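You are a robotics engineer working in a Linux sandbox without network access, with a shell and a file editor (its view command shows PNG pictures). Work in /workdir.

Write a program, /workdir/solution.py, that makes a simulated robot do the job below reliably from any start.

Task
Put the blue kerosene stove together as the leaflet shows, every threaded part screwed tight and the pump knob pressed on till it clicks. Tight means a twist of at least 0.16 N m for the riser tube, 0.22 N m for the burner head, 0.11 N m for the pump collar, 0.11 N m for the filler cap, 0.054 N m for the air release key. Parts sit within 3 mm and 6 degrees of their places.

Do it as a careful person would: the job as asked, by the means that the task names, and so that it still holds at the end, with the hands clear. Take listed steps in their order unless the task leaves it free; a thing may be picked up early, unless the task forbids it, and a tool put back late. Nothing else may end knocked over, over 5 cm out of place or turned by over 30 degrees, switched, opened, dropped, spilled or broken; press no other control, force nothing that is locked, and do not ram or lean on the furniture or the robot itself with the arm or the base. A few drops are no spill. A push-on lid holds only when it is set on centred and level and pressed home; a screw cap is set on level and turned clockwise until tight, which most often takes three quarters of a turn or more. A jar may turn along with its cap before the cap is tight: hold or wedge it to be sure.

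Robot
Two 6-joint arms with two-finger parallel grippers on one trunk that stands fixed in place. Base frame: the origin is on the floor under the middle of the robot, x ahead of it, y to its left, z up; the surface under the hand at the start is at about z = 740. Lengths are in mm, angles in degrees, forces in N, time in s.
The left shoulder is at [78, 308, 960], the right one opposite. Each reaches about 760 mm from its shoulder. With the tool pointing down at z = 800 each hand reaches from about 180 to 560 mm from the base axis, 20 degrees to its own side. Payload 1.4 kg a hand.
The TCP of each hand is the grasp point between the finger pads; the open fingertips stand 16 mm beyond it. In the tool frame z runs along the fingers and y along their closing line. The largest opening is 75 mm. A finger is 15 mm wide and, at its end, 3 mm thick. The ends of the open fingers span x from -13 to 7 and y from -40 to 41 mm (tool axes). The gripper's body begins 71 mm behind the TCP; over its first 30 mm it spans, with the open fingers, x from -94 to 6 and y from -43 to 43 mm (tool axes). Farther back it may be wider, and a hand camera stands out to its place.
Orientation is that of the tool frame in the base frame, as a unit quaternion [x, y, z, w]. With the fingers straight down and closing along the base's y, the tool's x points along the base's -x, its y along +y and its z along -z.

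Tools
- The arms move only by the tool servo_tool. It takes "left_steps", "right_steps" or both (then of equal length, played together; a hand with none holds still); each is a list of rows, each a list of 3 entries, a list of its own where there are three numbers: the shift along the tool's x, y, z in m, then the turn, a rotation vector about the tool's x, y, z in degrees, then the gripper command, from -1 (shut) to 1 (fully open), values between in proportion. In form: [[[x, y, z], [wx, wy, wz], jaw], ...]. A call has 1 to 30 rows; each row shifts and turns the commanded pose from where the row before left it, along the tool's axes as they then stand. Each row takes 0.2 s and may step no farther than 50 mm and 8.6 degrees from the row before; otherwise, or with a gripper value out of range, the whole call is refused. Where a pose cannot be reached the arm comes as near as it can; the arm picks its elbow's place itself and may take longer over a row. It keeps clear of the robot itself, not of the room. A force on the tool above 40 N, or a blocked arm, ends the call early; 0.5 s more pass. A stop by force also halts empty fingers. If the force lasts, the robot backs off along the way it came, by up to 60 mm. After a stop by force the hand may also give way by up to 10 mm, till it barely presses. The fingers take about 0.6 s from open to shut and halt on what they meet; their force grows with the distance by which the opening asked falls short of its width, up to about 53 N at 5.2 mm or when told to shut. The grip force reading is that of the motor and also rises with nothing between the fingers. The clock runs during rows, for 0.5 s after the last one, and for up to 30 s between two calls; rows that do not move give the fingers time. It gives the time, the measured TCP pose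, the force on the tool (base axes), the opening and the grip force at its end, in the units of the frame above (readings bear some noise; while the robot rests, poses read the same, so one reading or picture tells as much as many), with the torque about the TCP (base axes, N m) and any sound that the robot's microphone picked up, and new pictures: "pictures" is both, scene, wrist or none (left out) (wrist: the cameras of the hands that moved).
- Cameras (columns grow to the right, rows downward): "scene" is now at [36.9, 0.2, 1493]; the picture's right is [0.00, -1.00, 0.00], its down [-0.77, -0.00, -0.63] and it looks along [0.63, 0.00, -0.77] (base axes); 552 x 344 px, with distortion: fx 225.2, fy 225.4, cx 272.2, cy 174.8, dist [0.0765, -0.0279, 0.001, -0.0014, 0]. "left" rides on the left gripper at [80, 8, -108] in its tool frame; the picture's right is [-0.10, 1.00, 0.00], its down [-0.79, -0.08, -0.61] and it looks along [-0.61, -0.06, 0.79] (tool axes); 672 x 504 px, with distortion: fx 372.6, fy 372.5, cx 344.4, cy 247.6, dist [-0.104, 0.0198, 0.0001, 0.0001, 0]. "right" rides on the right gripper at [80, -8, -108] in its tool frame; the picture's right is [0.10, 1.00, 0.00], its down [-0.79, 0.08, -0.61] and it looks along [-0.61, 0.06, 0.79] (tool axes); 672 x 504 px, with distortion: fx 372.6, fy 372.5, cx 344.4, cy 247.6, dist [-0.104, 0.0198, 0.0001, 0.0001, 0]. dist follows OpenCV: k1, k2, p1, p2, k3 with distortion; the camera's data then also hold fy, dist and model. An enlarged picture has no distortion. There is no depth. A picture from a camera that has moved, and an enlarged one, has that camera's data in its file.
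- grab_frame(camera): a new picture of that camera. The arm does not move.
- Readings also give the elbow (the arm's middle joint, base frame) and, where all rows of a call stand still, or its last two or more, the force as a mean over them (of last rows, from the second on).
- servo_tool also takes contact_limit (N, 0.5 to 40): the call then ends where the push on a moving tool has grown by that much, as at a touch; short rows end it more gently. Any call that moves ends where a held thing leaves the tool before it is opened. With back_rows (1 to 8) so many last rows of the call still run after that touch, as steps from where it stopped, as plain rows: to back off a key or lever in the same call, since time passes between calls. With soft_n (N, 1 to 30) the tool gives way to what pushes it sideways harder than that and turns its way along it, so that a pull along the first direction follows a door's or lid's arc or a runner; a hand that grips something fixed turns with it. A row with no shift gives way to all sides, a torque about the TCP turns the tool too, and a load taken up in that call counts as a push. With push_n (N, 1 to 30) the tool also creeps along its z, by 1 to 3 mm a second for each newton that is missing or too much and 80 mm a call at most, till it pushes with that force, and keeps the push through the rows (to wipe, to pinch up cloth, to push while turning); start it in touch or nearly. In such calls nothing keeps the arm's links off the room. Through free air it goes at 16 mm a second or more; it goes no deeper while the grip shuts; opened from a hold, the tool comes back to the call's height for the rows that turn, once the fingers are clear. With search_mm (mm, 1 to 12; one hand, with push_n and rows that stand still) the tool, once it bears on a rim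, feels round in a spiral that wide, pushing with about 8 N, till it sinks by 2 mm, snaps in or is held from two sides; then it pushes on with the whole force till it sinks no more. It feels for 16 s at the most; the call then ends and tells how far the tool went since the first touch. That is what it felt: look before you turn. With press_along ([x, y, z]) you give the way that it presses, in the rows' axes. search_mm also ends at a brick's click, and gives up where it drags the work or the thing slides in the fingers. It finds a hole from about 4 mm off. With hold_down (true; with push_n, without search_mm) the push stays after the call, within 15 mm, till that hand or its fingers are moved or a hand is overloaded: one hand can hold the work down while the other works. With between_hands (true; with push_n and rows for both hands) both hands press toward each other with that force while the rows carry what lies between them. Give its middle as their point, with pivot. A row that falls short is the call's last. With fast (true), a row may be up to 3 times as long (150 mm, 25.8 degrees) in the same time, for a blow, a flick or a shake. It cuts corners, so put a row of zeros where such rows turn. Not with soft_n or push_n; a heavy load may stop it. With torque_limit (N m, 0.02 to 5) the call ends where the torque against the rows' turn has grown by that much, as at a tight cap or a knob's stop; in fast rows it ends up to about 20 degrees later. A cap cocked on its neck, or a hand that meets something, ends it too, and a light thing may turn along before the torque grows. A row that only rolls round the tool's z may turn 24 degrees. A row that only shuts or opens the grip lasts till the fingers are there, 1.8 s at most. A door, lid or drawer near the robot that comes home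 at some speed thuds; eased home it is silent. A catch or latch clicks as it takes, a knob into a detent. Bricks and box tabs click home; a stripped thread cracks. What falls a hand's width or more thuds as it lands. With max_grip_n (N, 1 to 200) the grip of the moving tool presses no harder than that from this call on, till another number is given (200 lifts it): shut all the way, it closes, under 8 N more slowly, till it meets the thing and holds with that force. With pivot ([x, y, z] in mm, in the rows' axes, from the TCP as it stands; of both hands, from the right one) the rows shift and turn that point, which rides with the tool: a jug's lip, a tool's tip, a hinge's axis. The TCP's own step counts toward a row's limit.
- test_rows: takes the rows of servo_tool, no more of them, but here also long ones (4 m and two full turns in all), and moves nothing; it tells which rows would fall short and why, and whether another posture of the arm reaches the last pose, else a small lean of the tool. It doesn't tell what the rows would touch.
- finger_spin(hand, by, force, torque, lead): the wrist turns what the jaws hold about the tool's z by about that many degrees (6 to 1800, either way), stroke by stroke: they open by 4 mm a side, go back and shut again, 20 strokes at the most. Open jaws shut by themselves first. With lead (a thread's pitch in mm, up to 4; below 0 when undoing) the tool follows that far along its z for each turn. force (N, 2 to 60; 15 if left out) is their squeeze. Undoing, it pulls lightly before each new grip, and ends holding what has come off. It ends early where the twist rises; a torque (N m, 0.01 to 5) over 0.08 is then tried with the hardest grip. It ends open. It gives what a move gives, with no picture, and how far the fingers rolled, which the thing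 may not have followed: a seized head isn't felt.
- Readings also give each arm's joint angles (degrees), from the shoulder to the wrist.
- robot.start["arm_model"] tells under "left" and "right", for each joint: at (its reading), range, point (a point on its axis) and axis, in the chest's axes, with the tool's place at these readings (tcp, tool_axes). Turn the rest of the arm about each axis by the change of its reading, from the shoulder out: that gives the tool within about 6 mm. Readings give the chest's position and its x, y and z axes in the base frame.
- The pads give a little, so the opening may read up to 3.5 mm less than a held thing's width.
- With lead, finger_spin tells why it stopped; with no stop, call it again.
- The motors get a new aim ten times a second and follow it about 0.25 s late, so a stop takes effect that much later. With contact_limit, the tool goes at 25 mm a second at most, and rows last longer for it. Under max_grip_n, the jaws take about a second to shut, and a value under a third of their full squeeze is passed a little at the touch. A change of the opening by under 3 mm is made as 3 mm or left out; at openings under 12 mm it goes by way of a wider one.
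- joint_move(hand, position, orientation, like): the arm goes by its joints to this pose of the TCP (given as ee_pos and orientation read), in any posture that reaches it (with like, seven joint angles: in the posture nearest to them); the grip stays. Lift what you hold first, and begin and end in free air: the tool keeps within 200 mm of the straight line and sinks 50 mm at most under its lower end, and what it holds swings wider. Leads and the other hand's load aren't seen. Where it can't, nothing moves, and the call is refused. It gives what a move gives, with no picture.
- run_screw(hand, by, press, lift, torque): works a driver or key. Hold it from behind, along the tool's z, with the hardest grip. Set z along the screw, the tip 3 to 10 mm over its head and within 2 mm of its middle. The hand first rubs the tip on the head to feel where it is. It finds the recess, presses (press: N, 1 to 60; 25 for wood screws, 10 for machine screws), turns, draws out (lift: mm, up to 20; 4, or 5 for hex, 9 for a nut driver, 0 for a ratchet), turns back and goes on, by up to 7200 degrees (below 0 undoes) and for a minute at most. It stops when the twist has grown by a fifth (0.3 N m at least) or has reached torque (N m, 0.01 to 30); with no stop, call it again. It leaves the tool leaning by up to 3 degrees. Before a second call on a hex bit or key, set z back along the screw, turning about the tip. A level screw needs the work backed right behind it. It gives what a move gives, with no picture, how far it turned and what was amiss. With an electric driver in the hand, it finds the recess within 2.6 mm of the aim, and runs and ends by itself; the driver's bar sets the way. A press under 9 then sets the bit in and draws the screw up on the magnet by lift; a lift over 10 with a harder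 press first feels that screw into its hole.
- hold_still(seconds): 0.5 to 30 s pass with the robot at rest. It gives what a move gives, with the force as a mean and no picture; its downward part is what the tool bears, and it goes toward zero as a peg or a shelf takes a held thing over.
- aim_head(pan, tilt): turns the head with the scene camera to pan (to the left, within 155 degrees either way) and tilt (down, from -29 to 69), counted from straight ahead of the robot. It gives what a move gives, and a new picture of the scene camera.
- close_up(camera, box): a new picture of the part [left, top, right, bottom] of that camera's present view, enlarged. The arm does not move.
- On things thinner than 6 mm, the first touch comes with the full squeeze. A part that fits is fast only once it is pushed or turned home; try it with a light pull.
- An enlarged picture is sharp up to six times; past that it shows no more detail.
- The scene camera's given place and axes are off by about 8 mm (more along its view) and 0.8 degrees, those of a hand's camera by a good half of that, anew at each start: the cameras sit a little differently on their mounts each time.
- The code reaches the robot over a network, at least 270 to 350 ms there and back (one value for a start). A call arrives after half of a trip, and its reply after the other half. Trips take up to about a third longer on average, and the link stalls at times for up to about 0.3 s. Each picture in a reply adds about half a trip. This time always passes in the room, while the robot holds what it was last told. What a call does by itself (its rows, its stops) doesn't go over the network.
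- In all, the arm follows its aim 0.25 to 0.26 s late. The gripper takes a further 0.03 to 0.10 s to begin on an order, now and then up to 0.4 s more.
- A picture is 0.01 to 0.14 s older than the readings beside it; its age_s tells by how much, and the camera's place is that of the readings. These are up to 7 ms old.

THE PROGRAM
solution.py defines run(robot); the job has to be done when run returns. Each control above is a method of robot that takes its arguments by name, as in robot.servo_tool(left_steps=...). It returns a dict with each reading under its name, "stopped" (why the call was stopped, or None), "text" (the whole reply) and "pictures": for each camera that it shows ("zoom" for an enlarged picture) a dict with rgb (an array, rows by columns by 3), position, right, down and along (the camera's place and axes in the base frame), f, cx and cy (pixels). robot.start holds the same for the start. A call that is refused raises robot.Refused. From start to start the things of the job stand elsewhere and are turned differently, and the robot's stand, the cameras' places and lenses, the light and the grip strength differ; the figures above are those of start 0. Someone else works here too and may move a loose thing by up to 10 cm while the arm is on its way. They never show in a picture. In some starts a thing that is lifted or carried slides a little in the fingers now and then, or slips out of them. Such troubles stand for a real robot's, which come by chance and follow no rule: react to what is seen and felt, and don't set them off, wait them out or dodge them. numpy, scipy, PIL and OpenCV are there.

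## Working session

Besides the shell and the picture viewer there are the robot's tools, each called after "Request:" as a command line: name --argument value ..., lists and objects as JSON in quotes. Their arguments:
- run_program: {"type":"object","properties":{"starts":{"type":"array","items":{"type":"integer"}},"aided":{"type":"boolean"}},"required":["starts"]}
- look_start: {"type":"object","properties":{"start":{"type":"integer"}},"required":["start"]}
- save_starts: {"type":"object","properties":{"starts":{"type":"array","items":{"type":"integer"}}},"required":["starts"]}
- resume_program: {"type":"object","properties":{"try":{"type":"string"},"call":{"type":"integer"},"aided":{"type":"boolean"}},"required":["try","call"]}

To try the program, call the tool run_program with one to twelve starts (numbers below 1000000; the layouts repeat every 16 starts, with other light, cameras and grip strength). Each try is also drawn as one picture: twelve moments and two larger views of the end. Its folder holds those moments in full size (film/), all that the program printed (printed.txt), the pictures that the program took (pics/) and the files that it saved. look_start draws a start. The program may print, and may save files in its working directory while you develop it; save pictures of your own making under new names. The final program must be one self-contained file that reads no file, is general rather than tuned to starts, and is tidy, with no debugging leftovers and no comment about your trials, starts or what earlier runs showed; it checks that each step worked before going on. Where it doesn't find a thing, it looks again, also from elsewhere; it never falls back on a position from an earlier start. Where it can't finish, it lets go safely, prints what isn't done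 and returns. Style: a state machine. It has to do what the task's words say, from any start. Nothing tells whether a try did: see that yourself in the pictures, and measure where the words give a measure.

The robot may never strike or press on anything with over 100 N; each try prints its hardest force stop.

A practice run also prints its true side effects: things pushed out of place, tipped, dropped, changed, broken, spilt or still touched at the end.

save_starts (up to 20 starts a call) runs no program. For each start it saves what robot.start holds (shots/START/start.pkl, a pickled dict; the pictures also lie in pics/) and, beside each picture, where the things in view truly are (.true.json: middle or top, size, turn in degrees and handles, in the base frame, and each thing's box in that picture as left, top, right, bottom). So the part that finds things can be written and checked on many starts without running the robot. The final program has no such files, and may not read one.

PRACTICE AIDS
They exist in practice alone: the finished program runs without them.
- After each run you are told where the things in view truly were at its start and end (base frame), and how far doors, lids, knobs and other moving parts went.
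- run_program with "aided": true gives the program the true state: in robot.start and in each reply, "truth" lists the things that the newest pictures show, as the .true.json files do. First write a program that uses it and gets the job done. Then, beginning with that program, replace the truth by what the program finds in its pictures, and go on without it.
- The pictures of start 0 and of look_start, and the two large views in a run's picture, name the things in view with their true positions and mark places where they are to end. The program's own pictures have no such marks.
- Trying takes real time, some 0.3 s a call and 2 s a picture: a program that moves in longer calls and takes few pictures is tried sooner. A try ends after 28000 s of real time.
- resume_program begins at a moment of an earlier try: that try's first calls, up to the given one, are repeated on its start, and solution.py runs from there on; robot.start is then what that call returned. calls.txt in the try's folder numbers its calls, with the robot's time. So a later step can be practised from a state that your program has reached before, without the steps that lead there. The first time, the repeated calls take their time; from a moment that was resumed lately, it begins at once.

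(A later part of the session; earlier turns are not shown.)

View /workdir/v/a.png

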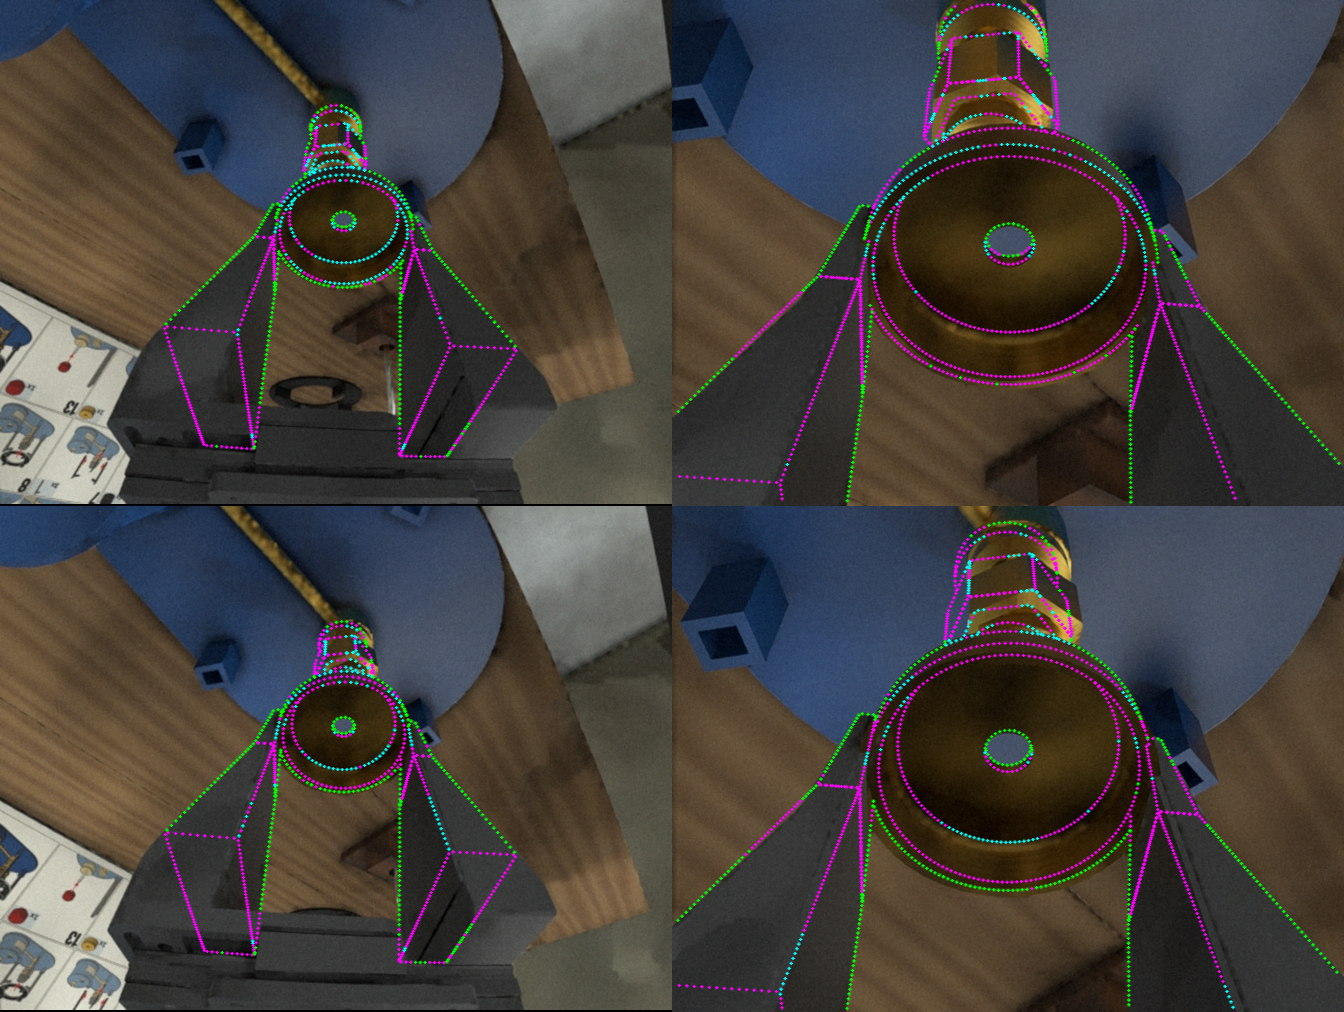

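```bash
cd /workdir && wc -l src/*.py && cat src/k_fitting.py
```

```text
    96 src/a_geom.py
   309 src/b_vision.py
   179 src/c_models.py
   113 src/c_search.py
    56 src/d_chain.py
   181 src/e_arm.py
    51 src/f_belief.py
   203 src/g_bench.py
   238 src/h_hand.py
   203 src/i_plans.py
   142 src/j_skills.py
   325 src/k_fitting.py
   309 src/l_job.py
  2405 total
from j_skills import *


# ---------------------------------------------------------------------------
# Fitting a held part to the stove
# ---------------------------------------------------------------------------

SEARCH_PATTERN = 1.3 * np.array([(0, 0), (0, 1), (0, -1), (0.9, 0.5), (-0.9, -0.5), (-0.9, 0.5), (0.9, -0.5),
                                 (0, 2), (0, -2), (1.7, 0), (-1.7, 0), (0, 0)])
SIGHT_BIAS = 1.1
RUN_UP = 2.5
LEAD_IN, THREAD_PITCH, THREAD_LENGTH = 4.0, 1.0, 3.5
USUAL_TURNS, MOST_TURNS = 1300, 2500
# Twists at the wrist (N m): the most that a free part and the arm's friction take, and what proves a part tight.
FREE_TWIST, SURE_TWIST = 0.5, 0.75
COLLAR_DEPTH = 12.0
ROLL_STIFFNESS = STIFFNESS[5] / 1000


class Fitting:
    """The work of one hand on one part at its seat; goal is where the part has to go, as last measured.

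    A part is set down tipped and a little short of its mate, so that its low edge dips in; a shove then takes it
    to where that edge catches, and there it is stood upright.
    """

    def __init__(self, grasp, seat, engaged=None):
        self.hand, self.part, self.width, self.seat = grasp.hand, grasp.thing, grasp.width, seat
        self.bench, self.name = self.hand.bench, seat.kind.name
        self.grip = self.taken = self.part.local
        goals = seatings(self.hand, self.part, seat, self.grip, self.width)
        if not goals:
            raise Trouble(f'the seat of the {self.name} is out of reach')
        self.goal = goals[len(goals) // 2 if seat.threaded else 0]
        step = seat.kind.period or 15
        span = min(15 * (len(goals) - 1), 210) // step * step
        first = -15 * (len(goals) // 2 - (len(goals) - 1 - span // 15) // 2)
        if engaged is not None:
            first += wrap(yaw_of(engaged) - yaw_of(self.goal))
            self.goal = flat_pose(engaged[:3, 3], yaw_of(engaged))
        self.sweep, self.lag, self.tight = (first, first + span), 0 * UP, False
        self.push = 1.5 if self.part.kind.height > 80 else 2.5
        self.choose_tip()

    def choose_tip(self):
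        """Settle which edge of the part is the low one, and by how much it is tipped."""
        hand, seat = self.hand, self.seat
        inward = heading(hand.base - self.goal[:3, 3])
        if seat.kind is LEG:
            inward -= wrap(inward - yaw_of(self.goal) - 45, 90)
        posts, outline = self.bench.posts([self.part]), hand.outline(self.width)
        for self.tip, side in ((seat.tip, 0), (seat.tip, 180), (0.6 * seat.tip, 0), (0.6 * seat.tip, 180), (0, 0)):
            self.low = toward(inward + side)
            tools = [self.tool(seat.entry + height, tip=self.tip) for height in (-4, 0, HOVER)]
            if all(hand.reaches(tool, 1) for tool in tools) and hand.gap(tools[1], outline, posts) > 4:
                break
        self.way = self.low if seat.peg else -self.low
        DEV.say('tip', self.tip, side, self.low, hand.joints_for(tools[1]), self.sweep)  # dev

    def tool(self, height, turned=0.0, aside=0 * UP, tip=0.0):
        """The tool's pose with the part at a height above its seat."""
        frame = shifted(self.goal @ flat_pose(height * UP, -turned), aside)
        return nudged(frame, np.r_[0, 0, 0, tip * np.cross(UP, self.low)]) @ inverse(self.grip)

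    @property
    def foot(self):
        return apply(self.hand.frame, self.grip[:3, 3])

    @property
    def offset(self):
        """Where the part's foot is, counted from its seat."""
        return self.foot - self.goal[:3, 3]

    @property
    def astray(self):
        return norm(self.offset[:2]) > 6.5

    @property
    def angle(self):
        """How far the hand has turned clockwise from the goal."""
        middle = sum(self.sweep) / 2
        return middle + wrap(yaw_of(self.goal) - yaw_of(self.hand.frame @ self.grip) - middle)

    @property
    def twist(self):
        return (self.hand.order - self.hand.joints)[5] * ROLL_STIFFNESS

    def note(self, word):  # dev
        DEV.say(word, self.offset, lean_of(self.hand.frame @ self.grip), self.hand.width, DEV.truth(self.name, self.seat.local[:2, 3]))  # dev

    def hover_pose(self, height, tip):
        """Pegs wait beside their holes, against whose darkness their ends would not show."""
        across = unit(np.cross(UP, self.tool(height)[:3, 0]))
        places = [self.tool(height + HOVER, aside=side * 20 * self.seat.peg * across, tip=tip) for side in (1, -1, 0)]
        outline, posts = self.hand.outline(self.width, self.part.kind, self.grip), self.bench.posts([self.part])
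        return next((tool for tool in places if self.hand.reaches(tool) and self.hand.gap(tool, outline, posts) > 9),
                    places[-1])

    def rising(self, height):
        """The tool's pose straight above where it is, with the part no lower than height."""
        return shifted(self.hand.frame, max(height - self.offset[2], 0) * UP)

    def measure(self):
        """Find the part and the tank in the same pictures."""
        hand, tank = self.hand, self.bench.tank
        check_hold(hand, self.width)
        wide, near = hand.look(), hand.look(self.part.place + 5 * UP, 1.8 if self.part.kind.reach > 45 else 2.2)
        if not hand.inspect([wide, near], self.taken):
            raise Trouble(f'the {self.name} does not show in the fingers')
        self.grip, yaw = self.part.local, yaw_of(self.goal) - yaw_of(tank.frame)
        seat = hand.locate_tank([wide, near]) @ flat_pose(self.seat.local[:3, 3], yaw)
        self.goal = shifted(seat, SIGHT_BIAS * unit((self.foot - apply(hand.frame @ inverse(wide.tool), wide.eye)) * (1, 1, 0)))
        self.note('measured')  # dev

    def lift_for(self, joints, height):
        """The shoulder's turn that lifts the part by height."""
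        return math.degrees(height / -joint_twists(self.hand.base, joints, self.foot)[0][1, 2])

    def poise(self, height, aside, tip):
        """Aim the part from above, so that the shoulder alone can set it down; returns the joints for that."""
        hand, target = self.hand, self.goal[:3, 3] + aside + height * UP
        joints, lifted = hand.joints_for(self.tool(height, 0, aside, tip)), self.rising(height + 10)
        above = joints - SHOULDER_ONLY * self.lift_for(joints, 10)
        hand.follow(hand.line(lifted, 6) + hand.line(hand.tool_for(above), 8, 3, lifted)[:-1] + [above])
        for tolerance in (0.12, 0.17, 0.22, 0.3):
            above = hand.fine_joints(self.grip[:3, 3], target)
            above[1] = above[1] - self.lift_for(above, 9) if self.offset[2] < height + 4.5 else hand.joints[1]
            hand.point_wrist(above)
            joints = hand.fine_joints(self.grip[:3, 3], target)
            DEV.say('  wrist', (joints - hand.joints)[3:5], self.offset[2] - height)  # dev
            if norm((joints - hand.joints) * WRIST_ONLY) < tolerance and self.offset[2] > height + 2:
                break
        return joints

    def shove(self):
        """Urge the part along its way, harder and harder; False if it slides on instead of catching."""
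        hand, start = self.hand, self.offset
        rest = hand.order - hand.way * hand.friction * WRIST_ONLY
        for force in self.push * vec(0.4, 0.8, 1.25, 1.8, 2.3, 2.8):
            hand.urge(rest, force * self.way, 0.2 * self.push * np.cross(UP, self.way))
            moved = self.offset - start
            DEV.say('  shove', force, moved @ self.way, moved @ np.cross(UP, self.way), moved[2], DEV.truth(self.name, self.seat.local[:2, 3]))  # dev
            if moved @ self.way > RUN_UP + 8:
                return False
            if moved[2] < -2.2 or force > 1.5 * self.push and moved @ self.way > 2.2:
                break
        return True

    def lower(self, height, force):
        self.hand.press(self.hand.line(self.tool(height), 3.5, 2), force)
        self.note(f' lower {height:.0f} {force}')  # dev

    def try_entry(self, height, aside, tip):
        """One try at getting the part into its mate; True if it has gone in."""
        self.hand.land(self.poise(height, aside - RUN_UP * bool(tip) * self.way, tip), self.push)
        self.note(' landed')  # dev
        landed = self.offset[2]
        if landed > height - (5.5 if tip else 2.5) and not (tip and self.shove()):
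            return False
        if self.seat.threaded and height == self.seat.entry:
            depth, inside = LEAD_IN + 2, max(landed - 2.2, height - 3.3)
        else:
            depth, inside = min(height, 10), height - 0.55 * min(height, 10)
        self.lower(height - depth, self.push)
        DEV.hook('verdict', self, self.offset[2] < inside and not self.astray)  # dev
        return self.offset[2] < inside and not self.astray and (self.seat.kind is not KNOB or self.press_home())

    def enter(self, height, tip):
        """Find the way in at the height where the part meets its mate."""
        for count, (along, across) in enumerate(SEARCH_PATTERN):
            if count % 4 == 3:
                self.hand.go(self.rising(height + 12), step=6)
                self.hand.go(self.hover_pose(height + 12 * (height > self.seat.entry), tip), step=10)
                self.measure()
            check_hold(self.hand, self.width)
            DEV.say('try', count)  # dev
            if self.try_entry(height, along * self.way + across * np.cross(UP, self.way), tip):
                self.goal = shifted(self.goal, self.offset * (1, 1, 0))
                return
        self.hand.go(self.rising(self.seat.clear + HOVER), step=8)
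        raise Trouble(f'the {self.name} does not go in')

    def sink(self, end, force):
        """Lower the part along its mate; stops where it no longer follows."""
        start = self.offset[2]
        for height in np.linspace(start, end, int(max(start - end, 0) / 14) + 2)[1:]:
            self.lower(height, force)
            if self.offset[2] > height + 3:
                self.hand.stir(0.5 * self.push)
                self.note(' stirred')  # dev
            if self.offset[2] > height + 6:
                break

    def slide_down(self, end, enough, force):
        self.sink(end, force)
        if self.offset[2] > enough or self.astray:
            self.hand.go(self.rising(self.seat.clear + HOVER), step=8)
            raise Trouble(f'the {self.name} does not slide down')

    def insert(self):
        """Bring the part from the air into its mate: to its seat, or to the start of its thread."""
        seat = self.seat
        self.hand.travel(self.hover_pose(seat.clear, self.tip))
        self.measure()
        DEV.hook('trials', self)  # dev
        if seat.kind is COLLAR:
            self.enter(seat.clear - COLLAR_DEPTH, self.tip)
            self.slide_down(seat.entry + 12, seat.entry + 18, 0)
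            self.measure()
        self.enter(seat.entry, self.tip)
        if not seat.threaded and seat.kind is not KNOB:
            self.slide_down(0, seat.drop, 1.5)

    def press_home(self):
        """Press down, harder and harder, till the part snaps in."""
        hand = self.hand
        joints, rest, hand.sounds = hand.joints, hand.order, ''
        for force in range(6, 43, 6):
            going = hand.send(hand.rows([rest + hand.load_for(joints, (less - force) * UP) for less in (4.5, 3, 1.5, 0)]))
            self.note(f' press {force:.0f} {hand.reply[hand.side + "_wrist_force"]}')  # dev
            snapped = 'snap' in hand.sounds or 'click' in hand.sounds
            if DEV.option('press_on', self, False) and going: continue  # dev
            if snapped or not going or norm(self.offset[:2]) > 7 + 0.2 * force:
                break
        hand.send(hand.rows(np.linspace(hand.order, hand.joints + hand.sag, 6)[1:]))
        self.note(' eased')  # dev
        return snapped

    def arc(self, height, start, end, lag=0 * UP):
        angles = np.linspace(start, end, int(abs(end - start) / 21) + 2)
        return [self.hand.joints_for(self.tool(height, angle) @ pose(-lag)) for angle in angles]

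    def regrip_rows(self, height):
        """Rows that open the hand, take it back to the start of its sweep, allowing for its lag, and shut it."""
        hand = self.hand
        back = hand.orders(self.arc(height, self.angle, self.sweep[0], self.lag)[1:])
        rows = hand.rows([hand.joints + hand.sag]) + hand.rows([hand.order], min(2 * self.part.kind.radius + 16, OPEN))
        return rows + hand.rows(back + back[-1:], fast=True) + hand.rows([hand.order], 0)

    def stroke(self, height):
        """Turn the part on, from a new grip if the sweep is used up; returns by how much, and whether it went freely.

        The key is turned by less at a time, for the fingers would undo it if they slid past its corners.
        """
        hand, again = self.hand, self.angle > self.sweep[1] - 20
        start, rows = (self.sweep[0], self.regrip_rows(height)) if again else (self.angle, [])
        end = min(self.sweep[1], start + (62 if self.seat.kind is KEY else 360))
        forth = self.arc(height, start, end)
        orders = [order + hand.load_for(order, -UP) for order in hand.orders(forth[1:], forth[0])]
        going = hand.send(rows + hand.rows(orders + orders[-1:], fast=True), fast=True, max_grip_n=self.seat.squeeze)
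        if hand.width < max(self.width - 4.5, 2):
            raise Trouble(f'the fingers have lost the {self.name}')
        free = going and self.twist < FREE_TWIST and hand.width < self.width + 1.2
        if free and again:
            miss = twist_between(np.eye(4), inverse(self.tool(height, end)) @ hand.frame)[:3]
            self.lag = np.clip(self.lag + 0.6 * miss * (1, 0, 1), -4, 4)
        return end - start, free

    def stands_twist(self, height):
        """Whether the part, gripped hard, stands a twist well above the one that makes it tight."""
        hand, chances = self.hand, 6 if self.part.kind.period else 2
        hand.send(self.regrip_rows(height), fast=True, max_grip_n=200)
        for _ in range(10):
            going = hand.send(hand.rows(hand.orders([hand.joints_for(self.tool(height, self.angle + 5.7))]) * 2))
            self.note(f' twist {self.twist:.2f} at {self.angle:.1f}')  # dev
            chances -= self.twist < FREE_TWIST
            if not going or self.twist > SURE_TWIST:
                return True
            if not chances:
                break
        return False

    def screw(self):
        """Turn the part down its thread, stroke by stroke, till it is tight."""
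        top, turned = self.offset[2], 0.0
        self.hand_over()
        while not self.tight:
            if turned > MOST_TURNS:
                raise Trouble(f'the {self.name} does not get tight')
            height = top - min(turned / 360 * THREAD_PITCH, THREAD_LENGTH)
            angle, free = self.stroke(height)
            turned += max(angle, 20)
            self.note(f' stroke {turned:.0f} h {height:.1f} tw {self.twist:.2f} free {free:d} lag {self.lag.round(1)}')  # dev
            if self.seat.kind is KEY:
                self.tight = self.hand.width > self.width + 1.2
            elif not free or turned > USUAL_TURNS:
                self.tight = self.stands_twist(height)

    def hand_over(self):
        """From now on the part counts as a piece of the stove."""
        if self.part.carrier is self.hand:
            yaw = yaw_of(self.hand.frame @ self.grip) - yaw_of(self.bench.tank.frame)
            self.part.local, self.part.carrier = flat_pose(self.seat.local[:3, 3], yaw), self.bench.tank

    def release(self):
        hand, part = self.hand, self.part
        DEV.hook('wreck', self)  # dev
        self.hand_over()
        if self.seat.threaded:
            part.local = flat_pose(part.local[:3, 3], yaw_of(hand.frame @ self.grip) - yaw_of(self.bench.tank.frame))
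        hand.let_go(max(self.width, 2 * part.kind.radius * bool(self.seat.threaded)) + 14)
        withdraw(hand, 45)
        hand.send(hand.rows([hand.order] * 2, OPEN), max_grip_n=200)


def seen_on_stove(hand, part):
    """The part's pose in the tank's frame as the hand's camera shows it, or None."""
    bench, kind = hand.bench, part.kind
    wide, near = hand.look(), hand.look(apply(part.frame, kind.middle), 1.5 if kind.reach > 45 else 2.2)
    tank = bench.sight_tank([wide, near])
    if not tank:
        return None
    drift = tank.frame @ inverse(bench.tank.frame)
    others = wide.gripper + [(shapes, drift @ frame) for shapes, frame in bench.bodies([part])]
    fits = []
    yaws = {RISER: (20, -20), KEY: (30, -30, 60, -60, 90)}.get(kind, ())
    lean = 0.7 if kind is LEG else 2
    for height, yaw in [(0, 0)] + [(0, yaw) for yaw in yaws] + [(8, 0)]:
        guess = tank.frame @ part.local @ flat_pose(height * UP, yaw)
        fits.append(fit_body([wide, near], kind.shapes, guess, [1, 1, 3, lean, lean, 12], 6, TABLE, others))
        DEV.say('SITS', kind.name, twist_between(part.local, inverse(tank.frame) @ fits[-1].frame), fits[-1].support, fits[-1].count, DEV.truth(kind.name, part.local[:2, 3]))  # dev
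        if fits[-1].support > 0.75:
            break
    fit = max(fits, key=lambda fit: fit.support + 0.1 * (fit is fits[0]))
    return inverse(tank.frame) @ fit.frame if fit.support > 0.55 else None
```

```bash
cd /workdir && cat src/l_job.py
```

```text
from k_fitting import *


# ---------------------------------------------------------------------------
# The job, as a state machine: each state does one step and returns the next state
# ---------------------------------------------------------------------------

SEATS = [Seat(RISER, pose(29.6 * UP), 9, 6, squeeze=22),
         Seat(CUP, pose(75.2 * UP), 11.7, 10),
         Seat(HEAD, pose(78 * UP), 9, 6, squeeze=15),
         Seat(INNER_CAP, pose(111.5 * UP), 12.3, 6),
         Seat(OUTER_CAP, pose(111.5 * UP), 6.8, 4, peg=True, clear=18),
         *(Seat(LEG, SOCKETS[index] @ pose(-33.8 * UP), 33.8, 9, peg=True, drop=22) for index in (0, 2, 1)),
         Seat(RING, pose(153.4 * UP), 10.5, 0),
         Seat(FILLER_CAP, pose(NECK - 12 * UP), 12, 5, squeeze=23),
         Seat(KEY, pose(NECK + 4.8 * UP), 7.2, 7, squeeze=14),
         Seat(PLUNGER, pose(BARREL - 62 * UP), 62, 8, peg=True, drop=25),
         Seat(COLLAR, pose(BARREL - 11 * UP), 11, 6, squeeze=23, clear=49),
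         Seat(KNOB, pose(BARREL + 29 * UP), 9, 10)]
LOOKOUTS = [vec(x, y, TABLE) for y in (60, 260, 460) for x in (330, 580)]
MOST_STATES, MOST_SETBACKS = 400, 6


class Job:
    def __init__(self, robot):
        self.robot, self.bench = robot, Bench(robot)
        self.left, self.right = self.hands = [Hand(robot, side, self.bench) for side in SIDES]
        self.seats = list(SEATS)
        self.stage = self.survey
        self.haul = self.grasp = self.fitting = None
        self.setbacks = self.relays = self.hauls = 0
        self.laid_out = []

    def run(self):
        state = self.stage
        for _ in range(MOST_STATES):
            DEV.say('STATE', state.__name__)  # dev
            try:
                state = state()
            except (Trouble, self.robot.Refused, np.linalg.LinAlgError) as trouble:
                print(f'Setback: {trouble}')
                DEV.say('SETBACK', repr(trouble)[:200])  # dev
                self.setbacks += 1
                state = self.recover if self.setbacks <= MOST_SETBACKS else None
            if state is None:
                return

    @property
    def seat(self):
        return self.seats[0]

    @property
    def variation(self):
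        """After a setback, a part is gripped a little higher or lower."""
        return pose((0, 2.5, 0, -2.5)[self.setbacks % 4] * UP)

    def parts_for(self, seat):
        if seat.kind is LEG:
            return [leg for leg in self.bench.legs if leg.carrier is self.bench.rack]
        return [part for kind, part in self.bench.parts.items() if kind is seat.kind]

    def fitter_of(self, part):
        return self.left if part.kind is RING else self.right

    def use(self, hand):
        """Get the other hand out of this one's way."""
        for other in self.hands:
            if other is not hand:
                other.park()
        return hand

    def look_round(self, hand, views):
        """Look at the tank from several places; returns how often it showed."""
        point, count = apply(self.bench.tank.frame, TANK.middle), 0
        for view in views:
            if self.use(hand).visit(point, *view):
                view = hand.look()
                count += bool(self.bench.sight_tank([view]))
                if self.hauls:
                    self.bench.refresh(view)
        return count

    def relay(self, part, taker, keep_off=np.zeros((0, 4))):
        """Move a part to a place from where the taker can use it; False if there is no way to."""
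        for _ in range(4):
            plan = relay_plan(self.hands, part, taker, keep_off)
            if not plan:
                return False
            self.grasp = plan[0]
            self.use(self.grasp.hand)
            if sight_before_grasp(self.grasp):
                take(self.grasp, self.variation)
                put_down(*plan)
                return True
        raise Trouble(f'the {part.kind.name} does not stay in its place')

    def survey(self):
        """Find the things on the table with the head's camera."""
        for hand in self.hands:
            hand.jump(hand.parking)
        for aim in HEAD_AIMS:
            self.bench.survey(aim)
            if self.bench.rack and len(self.bench.loose) == len(LOOSE_KINDS):
                break
        if not self.bench.tank or not self.bench.rack:
            raise Trouble('the tank or the rack is not in sight')
        self.stage = self.calibrate
        return self.stage

    def calibrate(self):
        """Learn where each hand's fingers and camera truly are."""
        before = self.bench.tank.frame
        for hand in self.hands:
            for across in (300, 380, 220):
                self.use(hand).travel(pose((330, hand.sign * across, 985), tool_axes(0)), 50)
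                if hand.find_fingers(hand.look()):
                    break
            if not self.look_round(hand, ((330, 0), (300, -hand.sign * 50))):
                raise Trouble(f'the tank does not show to the {hand.side} hand')
        self.bench.realign(before)
        if self.use(self.left).visit(apply(self.bench.rack.frame, 40 * UP), 330):
            sight_rack(self.bench, self.left.look())
        self.stage = self.clear_way
        return self.stage

    def clear_way(self):
        """Plan the tank's way to where both hands can work on it, and take away what stands there."""
        plan = haul_plan(self.bench, *self.hands)
        if not plan:
            self.look_round(self.left, ((300, 40), (300, -40)))
            raise Trouble('there is no way to bring the tank within reach')
        self.haul, in_way = plan
        DEV.say('haul', self.haul.at(1)[:2, 3], self.haul.bow, [part.kind.name for part in in_way])  # dev
        for part in sorted(in_way, key=lambda part: norm(part.place - self.right.base)):
            if any(self.relay(part, taker, self.haul.swept) for taker in (self.fitter_of(part), self.left)):
                return self.clear_way
        return self.move_tank

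    def move_tank(self):
        grip_tank(self.bench, self.haul)
        self.hauls += 1
        drag_tank(self.bench, self.haul)
        release_tank(*self.hands)
        for hand in self.hands[::-1]:
            self.look_round(hand, ((270, -80), (250, 0, 0, 10), (270, 80)))
        DEV.say('tank', self.bench.tank.place, yaw_of(self.bench.tank.frame), DEV.truth('tank'), [self.can_work_at(seat) for seat in self.seats])  # dev
        if not all(map(self.can_work_at, self.seats)) and self.hauls < 4:
            return self.clear_way
        self.stage = self.lay_out
        return self.stage

    def can_work_at(self, seat):
        """Whether the tank stands so that a hand can reach this seat with its part."""
        if seat.kind in (LEG, PLUNGER):
            return any(grasp_for_seat(self.hands, part, seat) for part in self.parts_for(seat))
        part = Thing(seat.kind, np.eye(4))
        ways = (Grasp(self.fitter_of(part), part, *seat.kind.holds[0], pitch) for pitch in seat.pitches)
        return any(seatings(grasp.hand, part, seat, inverse(grasp.local), grasp.width) for grasp in ways)

    def lay_out(self):
        """While the stove is low, bring near the parts that no hand could take straight to their seats."""
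        for seat in self.seats:
            for part in self.parts_for(seat):
                if part.carrier is None and part.kind is not RING and part not in self.laid_out:
                    self.laid_out.append(part)
                    if not grasp_for_seat(self.hands, part, seat) and self.relay(part, self.right):
                        return self.lay_out
        self.stage = self.fetch
        return self.stage

    def fetch(self):
        """Pick up the next part."""
        if not self.seats:
            return None
        DEV.say('=====', self.seat.kind.name)  # dev
        parts = self.parts_for(self.seat)
        if not parts:
            return self.search
        grasp = next(filter(None, (grasp_for_seat(self.hands, part, self.seat) for part in parts)), None)
        if not grasp:
            self.relays += 1
            if parts[0].carrier or self.relays > 4 or not self.relay(parts[0], self.fitter_of(parts[0])):
                raise Trouble(f'the {self.seat.kind.name} is out of reach')
            return self.fetch
        self.grasp = grasp
        self.use(grasp.hand)
        if not sight_before_grasp(grasp):
            return self.fetch
        take(grasp, self.variation)
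        return self.insert

    def insert(self):
        self.fitting = Fitting(self.grasp, self.seat)
        self.fitting.insert()
        self.stage = self.check
        return self.screw if self.seat.threaded else self.release

    def screw(self):
        self.fitting.screw()
        return self.release

    def release(self):
        self.fitting.release()
        return self.check

    def check(self):
        """See that the part sits in its place. The plunger's bright rod does not show well; it was felt to the bottom."""
        hand, part, seat = self.fitting.hand, self.fitting.part, self.seat
        point, seen = apply(part.frame, part.kind.middle), None
        if seat.kind is PLUNGER:
            return self.tick_off
        for view in (None, (230, -50, 0, 15), (230, 50, 0, 15)):
            if view is None or hand.visit(point, *view):
                found = seen_on_stove(hand, part)
                seen = seen if found is None else found
                if found is not None and self.in_place(found):
                    break
        self.stage = self.fetch
        if seen is None:
            self.bench.forget(part)
            raise Trouble(f'the {part.kind.name} is not on the stove')
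        if not self.in_place(seen) or seat.threaded and not self.fitting.tight:
            part.local = seen
            return self.take_again
        return self.tick_off

    def tick_off(self):
        self.seats.pop(0)
        self.setbacks, self.relays, self.stage = 0, 0, self.fetch
        return self.stage

    def in_place(self, frame):
        miss = frame[:3, 3] - self.seat.local[:3, 3]
        return norm(miss[:2]) < 3 and miss[2] < (8 if self.seat.kind is LEG else 3) and lean_of(frame) < 6

    def take_again(self):
        """Grip a part that is on the stove but not home, to screw it on or to set it in anew."""
        hand, part, seat = self.fitting.hand, self.fitting.part, self.seat
        self.setbacks += 1
        self.grasp = grasp_for_seat([hand], part, seat, (self.grasp.pitch,))
        if not self.grasp or self.setbacks > MOST_SETBACKS:
            return None
        hand.travel(self.grasp.before(self.grasp.back), self.grasp.jaw)
        error = hand.locate_tank([hand.look()]) @ inverse(self.bench.tank.frame)
        engaged = error @ part.frame
        take(self.grasp, error, lift=not seat.threaded)
        if not seat.threaded:
            return self.insert
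        self.fitting = Fitting(self.grasp, seat, engaged)
        self.stage = self.check
        return self.screw

    def search(self):
        """Look for the part that is wanted next, with the head's camera and then with the hands'."""
        kind, bench = self.seat.kind, self.bench
        if kind in LOOSE_KINDS:
            for hand in self.hands:
                hand.park()
            for aim in HEAD_AIMS[:3]:
                if kind in bench.survey(aim):
                    return self.fetch
            for hand in self.hands if kind in (RING, FILLER_CAP) else self.hands[::-1]:
                for point in LOOKOUTS:
                    if self.use(hand).visit(point * (1, hand.sign, 1), 330):
                        bench.discover(hand.look(), kind)
                    if kind in bench.parts:
                        return self.fetch
        raise Trouble(f'the {kind.name} is nowhere in sight')

    def recover(self):
        """After a setback, get the hands into a known state and take up the stage again."""
        for hand in self.hands:
            part = hand.held
            if part and has_hold(hand, self.grasp.width):
                if self.stage == self.fetch and (part.kind not in LOOSE_KINDS or self.setbacks % 2):
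                    return self.insert
                set_aside(self.grasp)
            elif part:
                self.bench.forget(part)
            if hand.jaw == 0:
                hand.let_go(hand.width + 22)
                withdraw(hand)
            hand.send(hand.rows([hand.order]), max_grip_n=200)
        return self.stage

    def finish(self):
        """Leave the hands empty and clear of the work, and tell what is not done."""
        for hand in self.hands:
            try:
                if hand.held and has_hold(hand, self.grasp.width):
                    set_aside(self.grasp)
                if hand.jaw == 0:
                    hand.let_go(hand.width + 22)
                    withdraw(hand)
                hand.park()
            except (Trouble, self.robot.Refused) as trouble:
                print(f'The {hand.side} hand could not be parked: {trouble}')
        if self.seats:
            print('Not done: ' + ', '.join(seat.kind.name for seat in self.seats))
        else:
            print('The stove is put together.')


def run(robot):
    robot = DEV.begin(robot)  # dev
    job = Job(robot)
    DEV.hook('job', job)  # dev
    job.run()
    job.finish()
```

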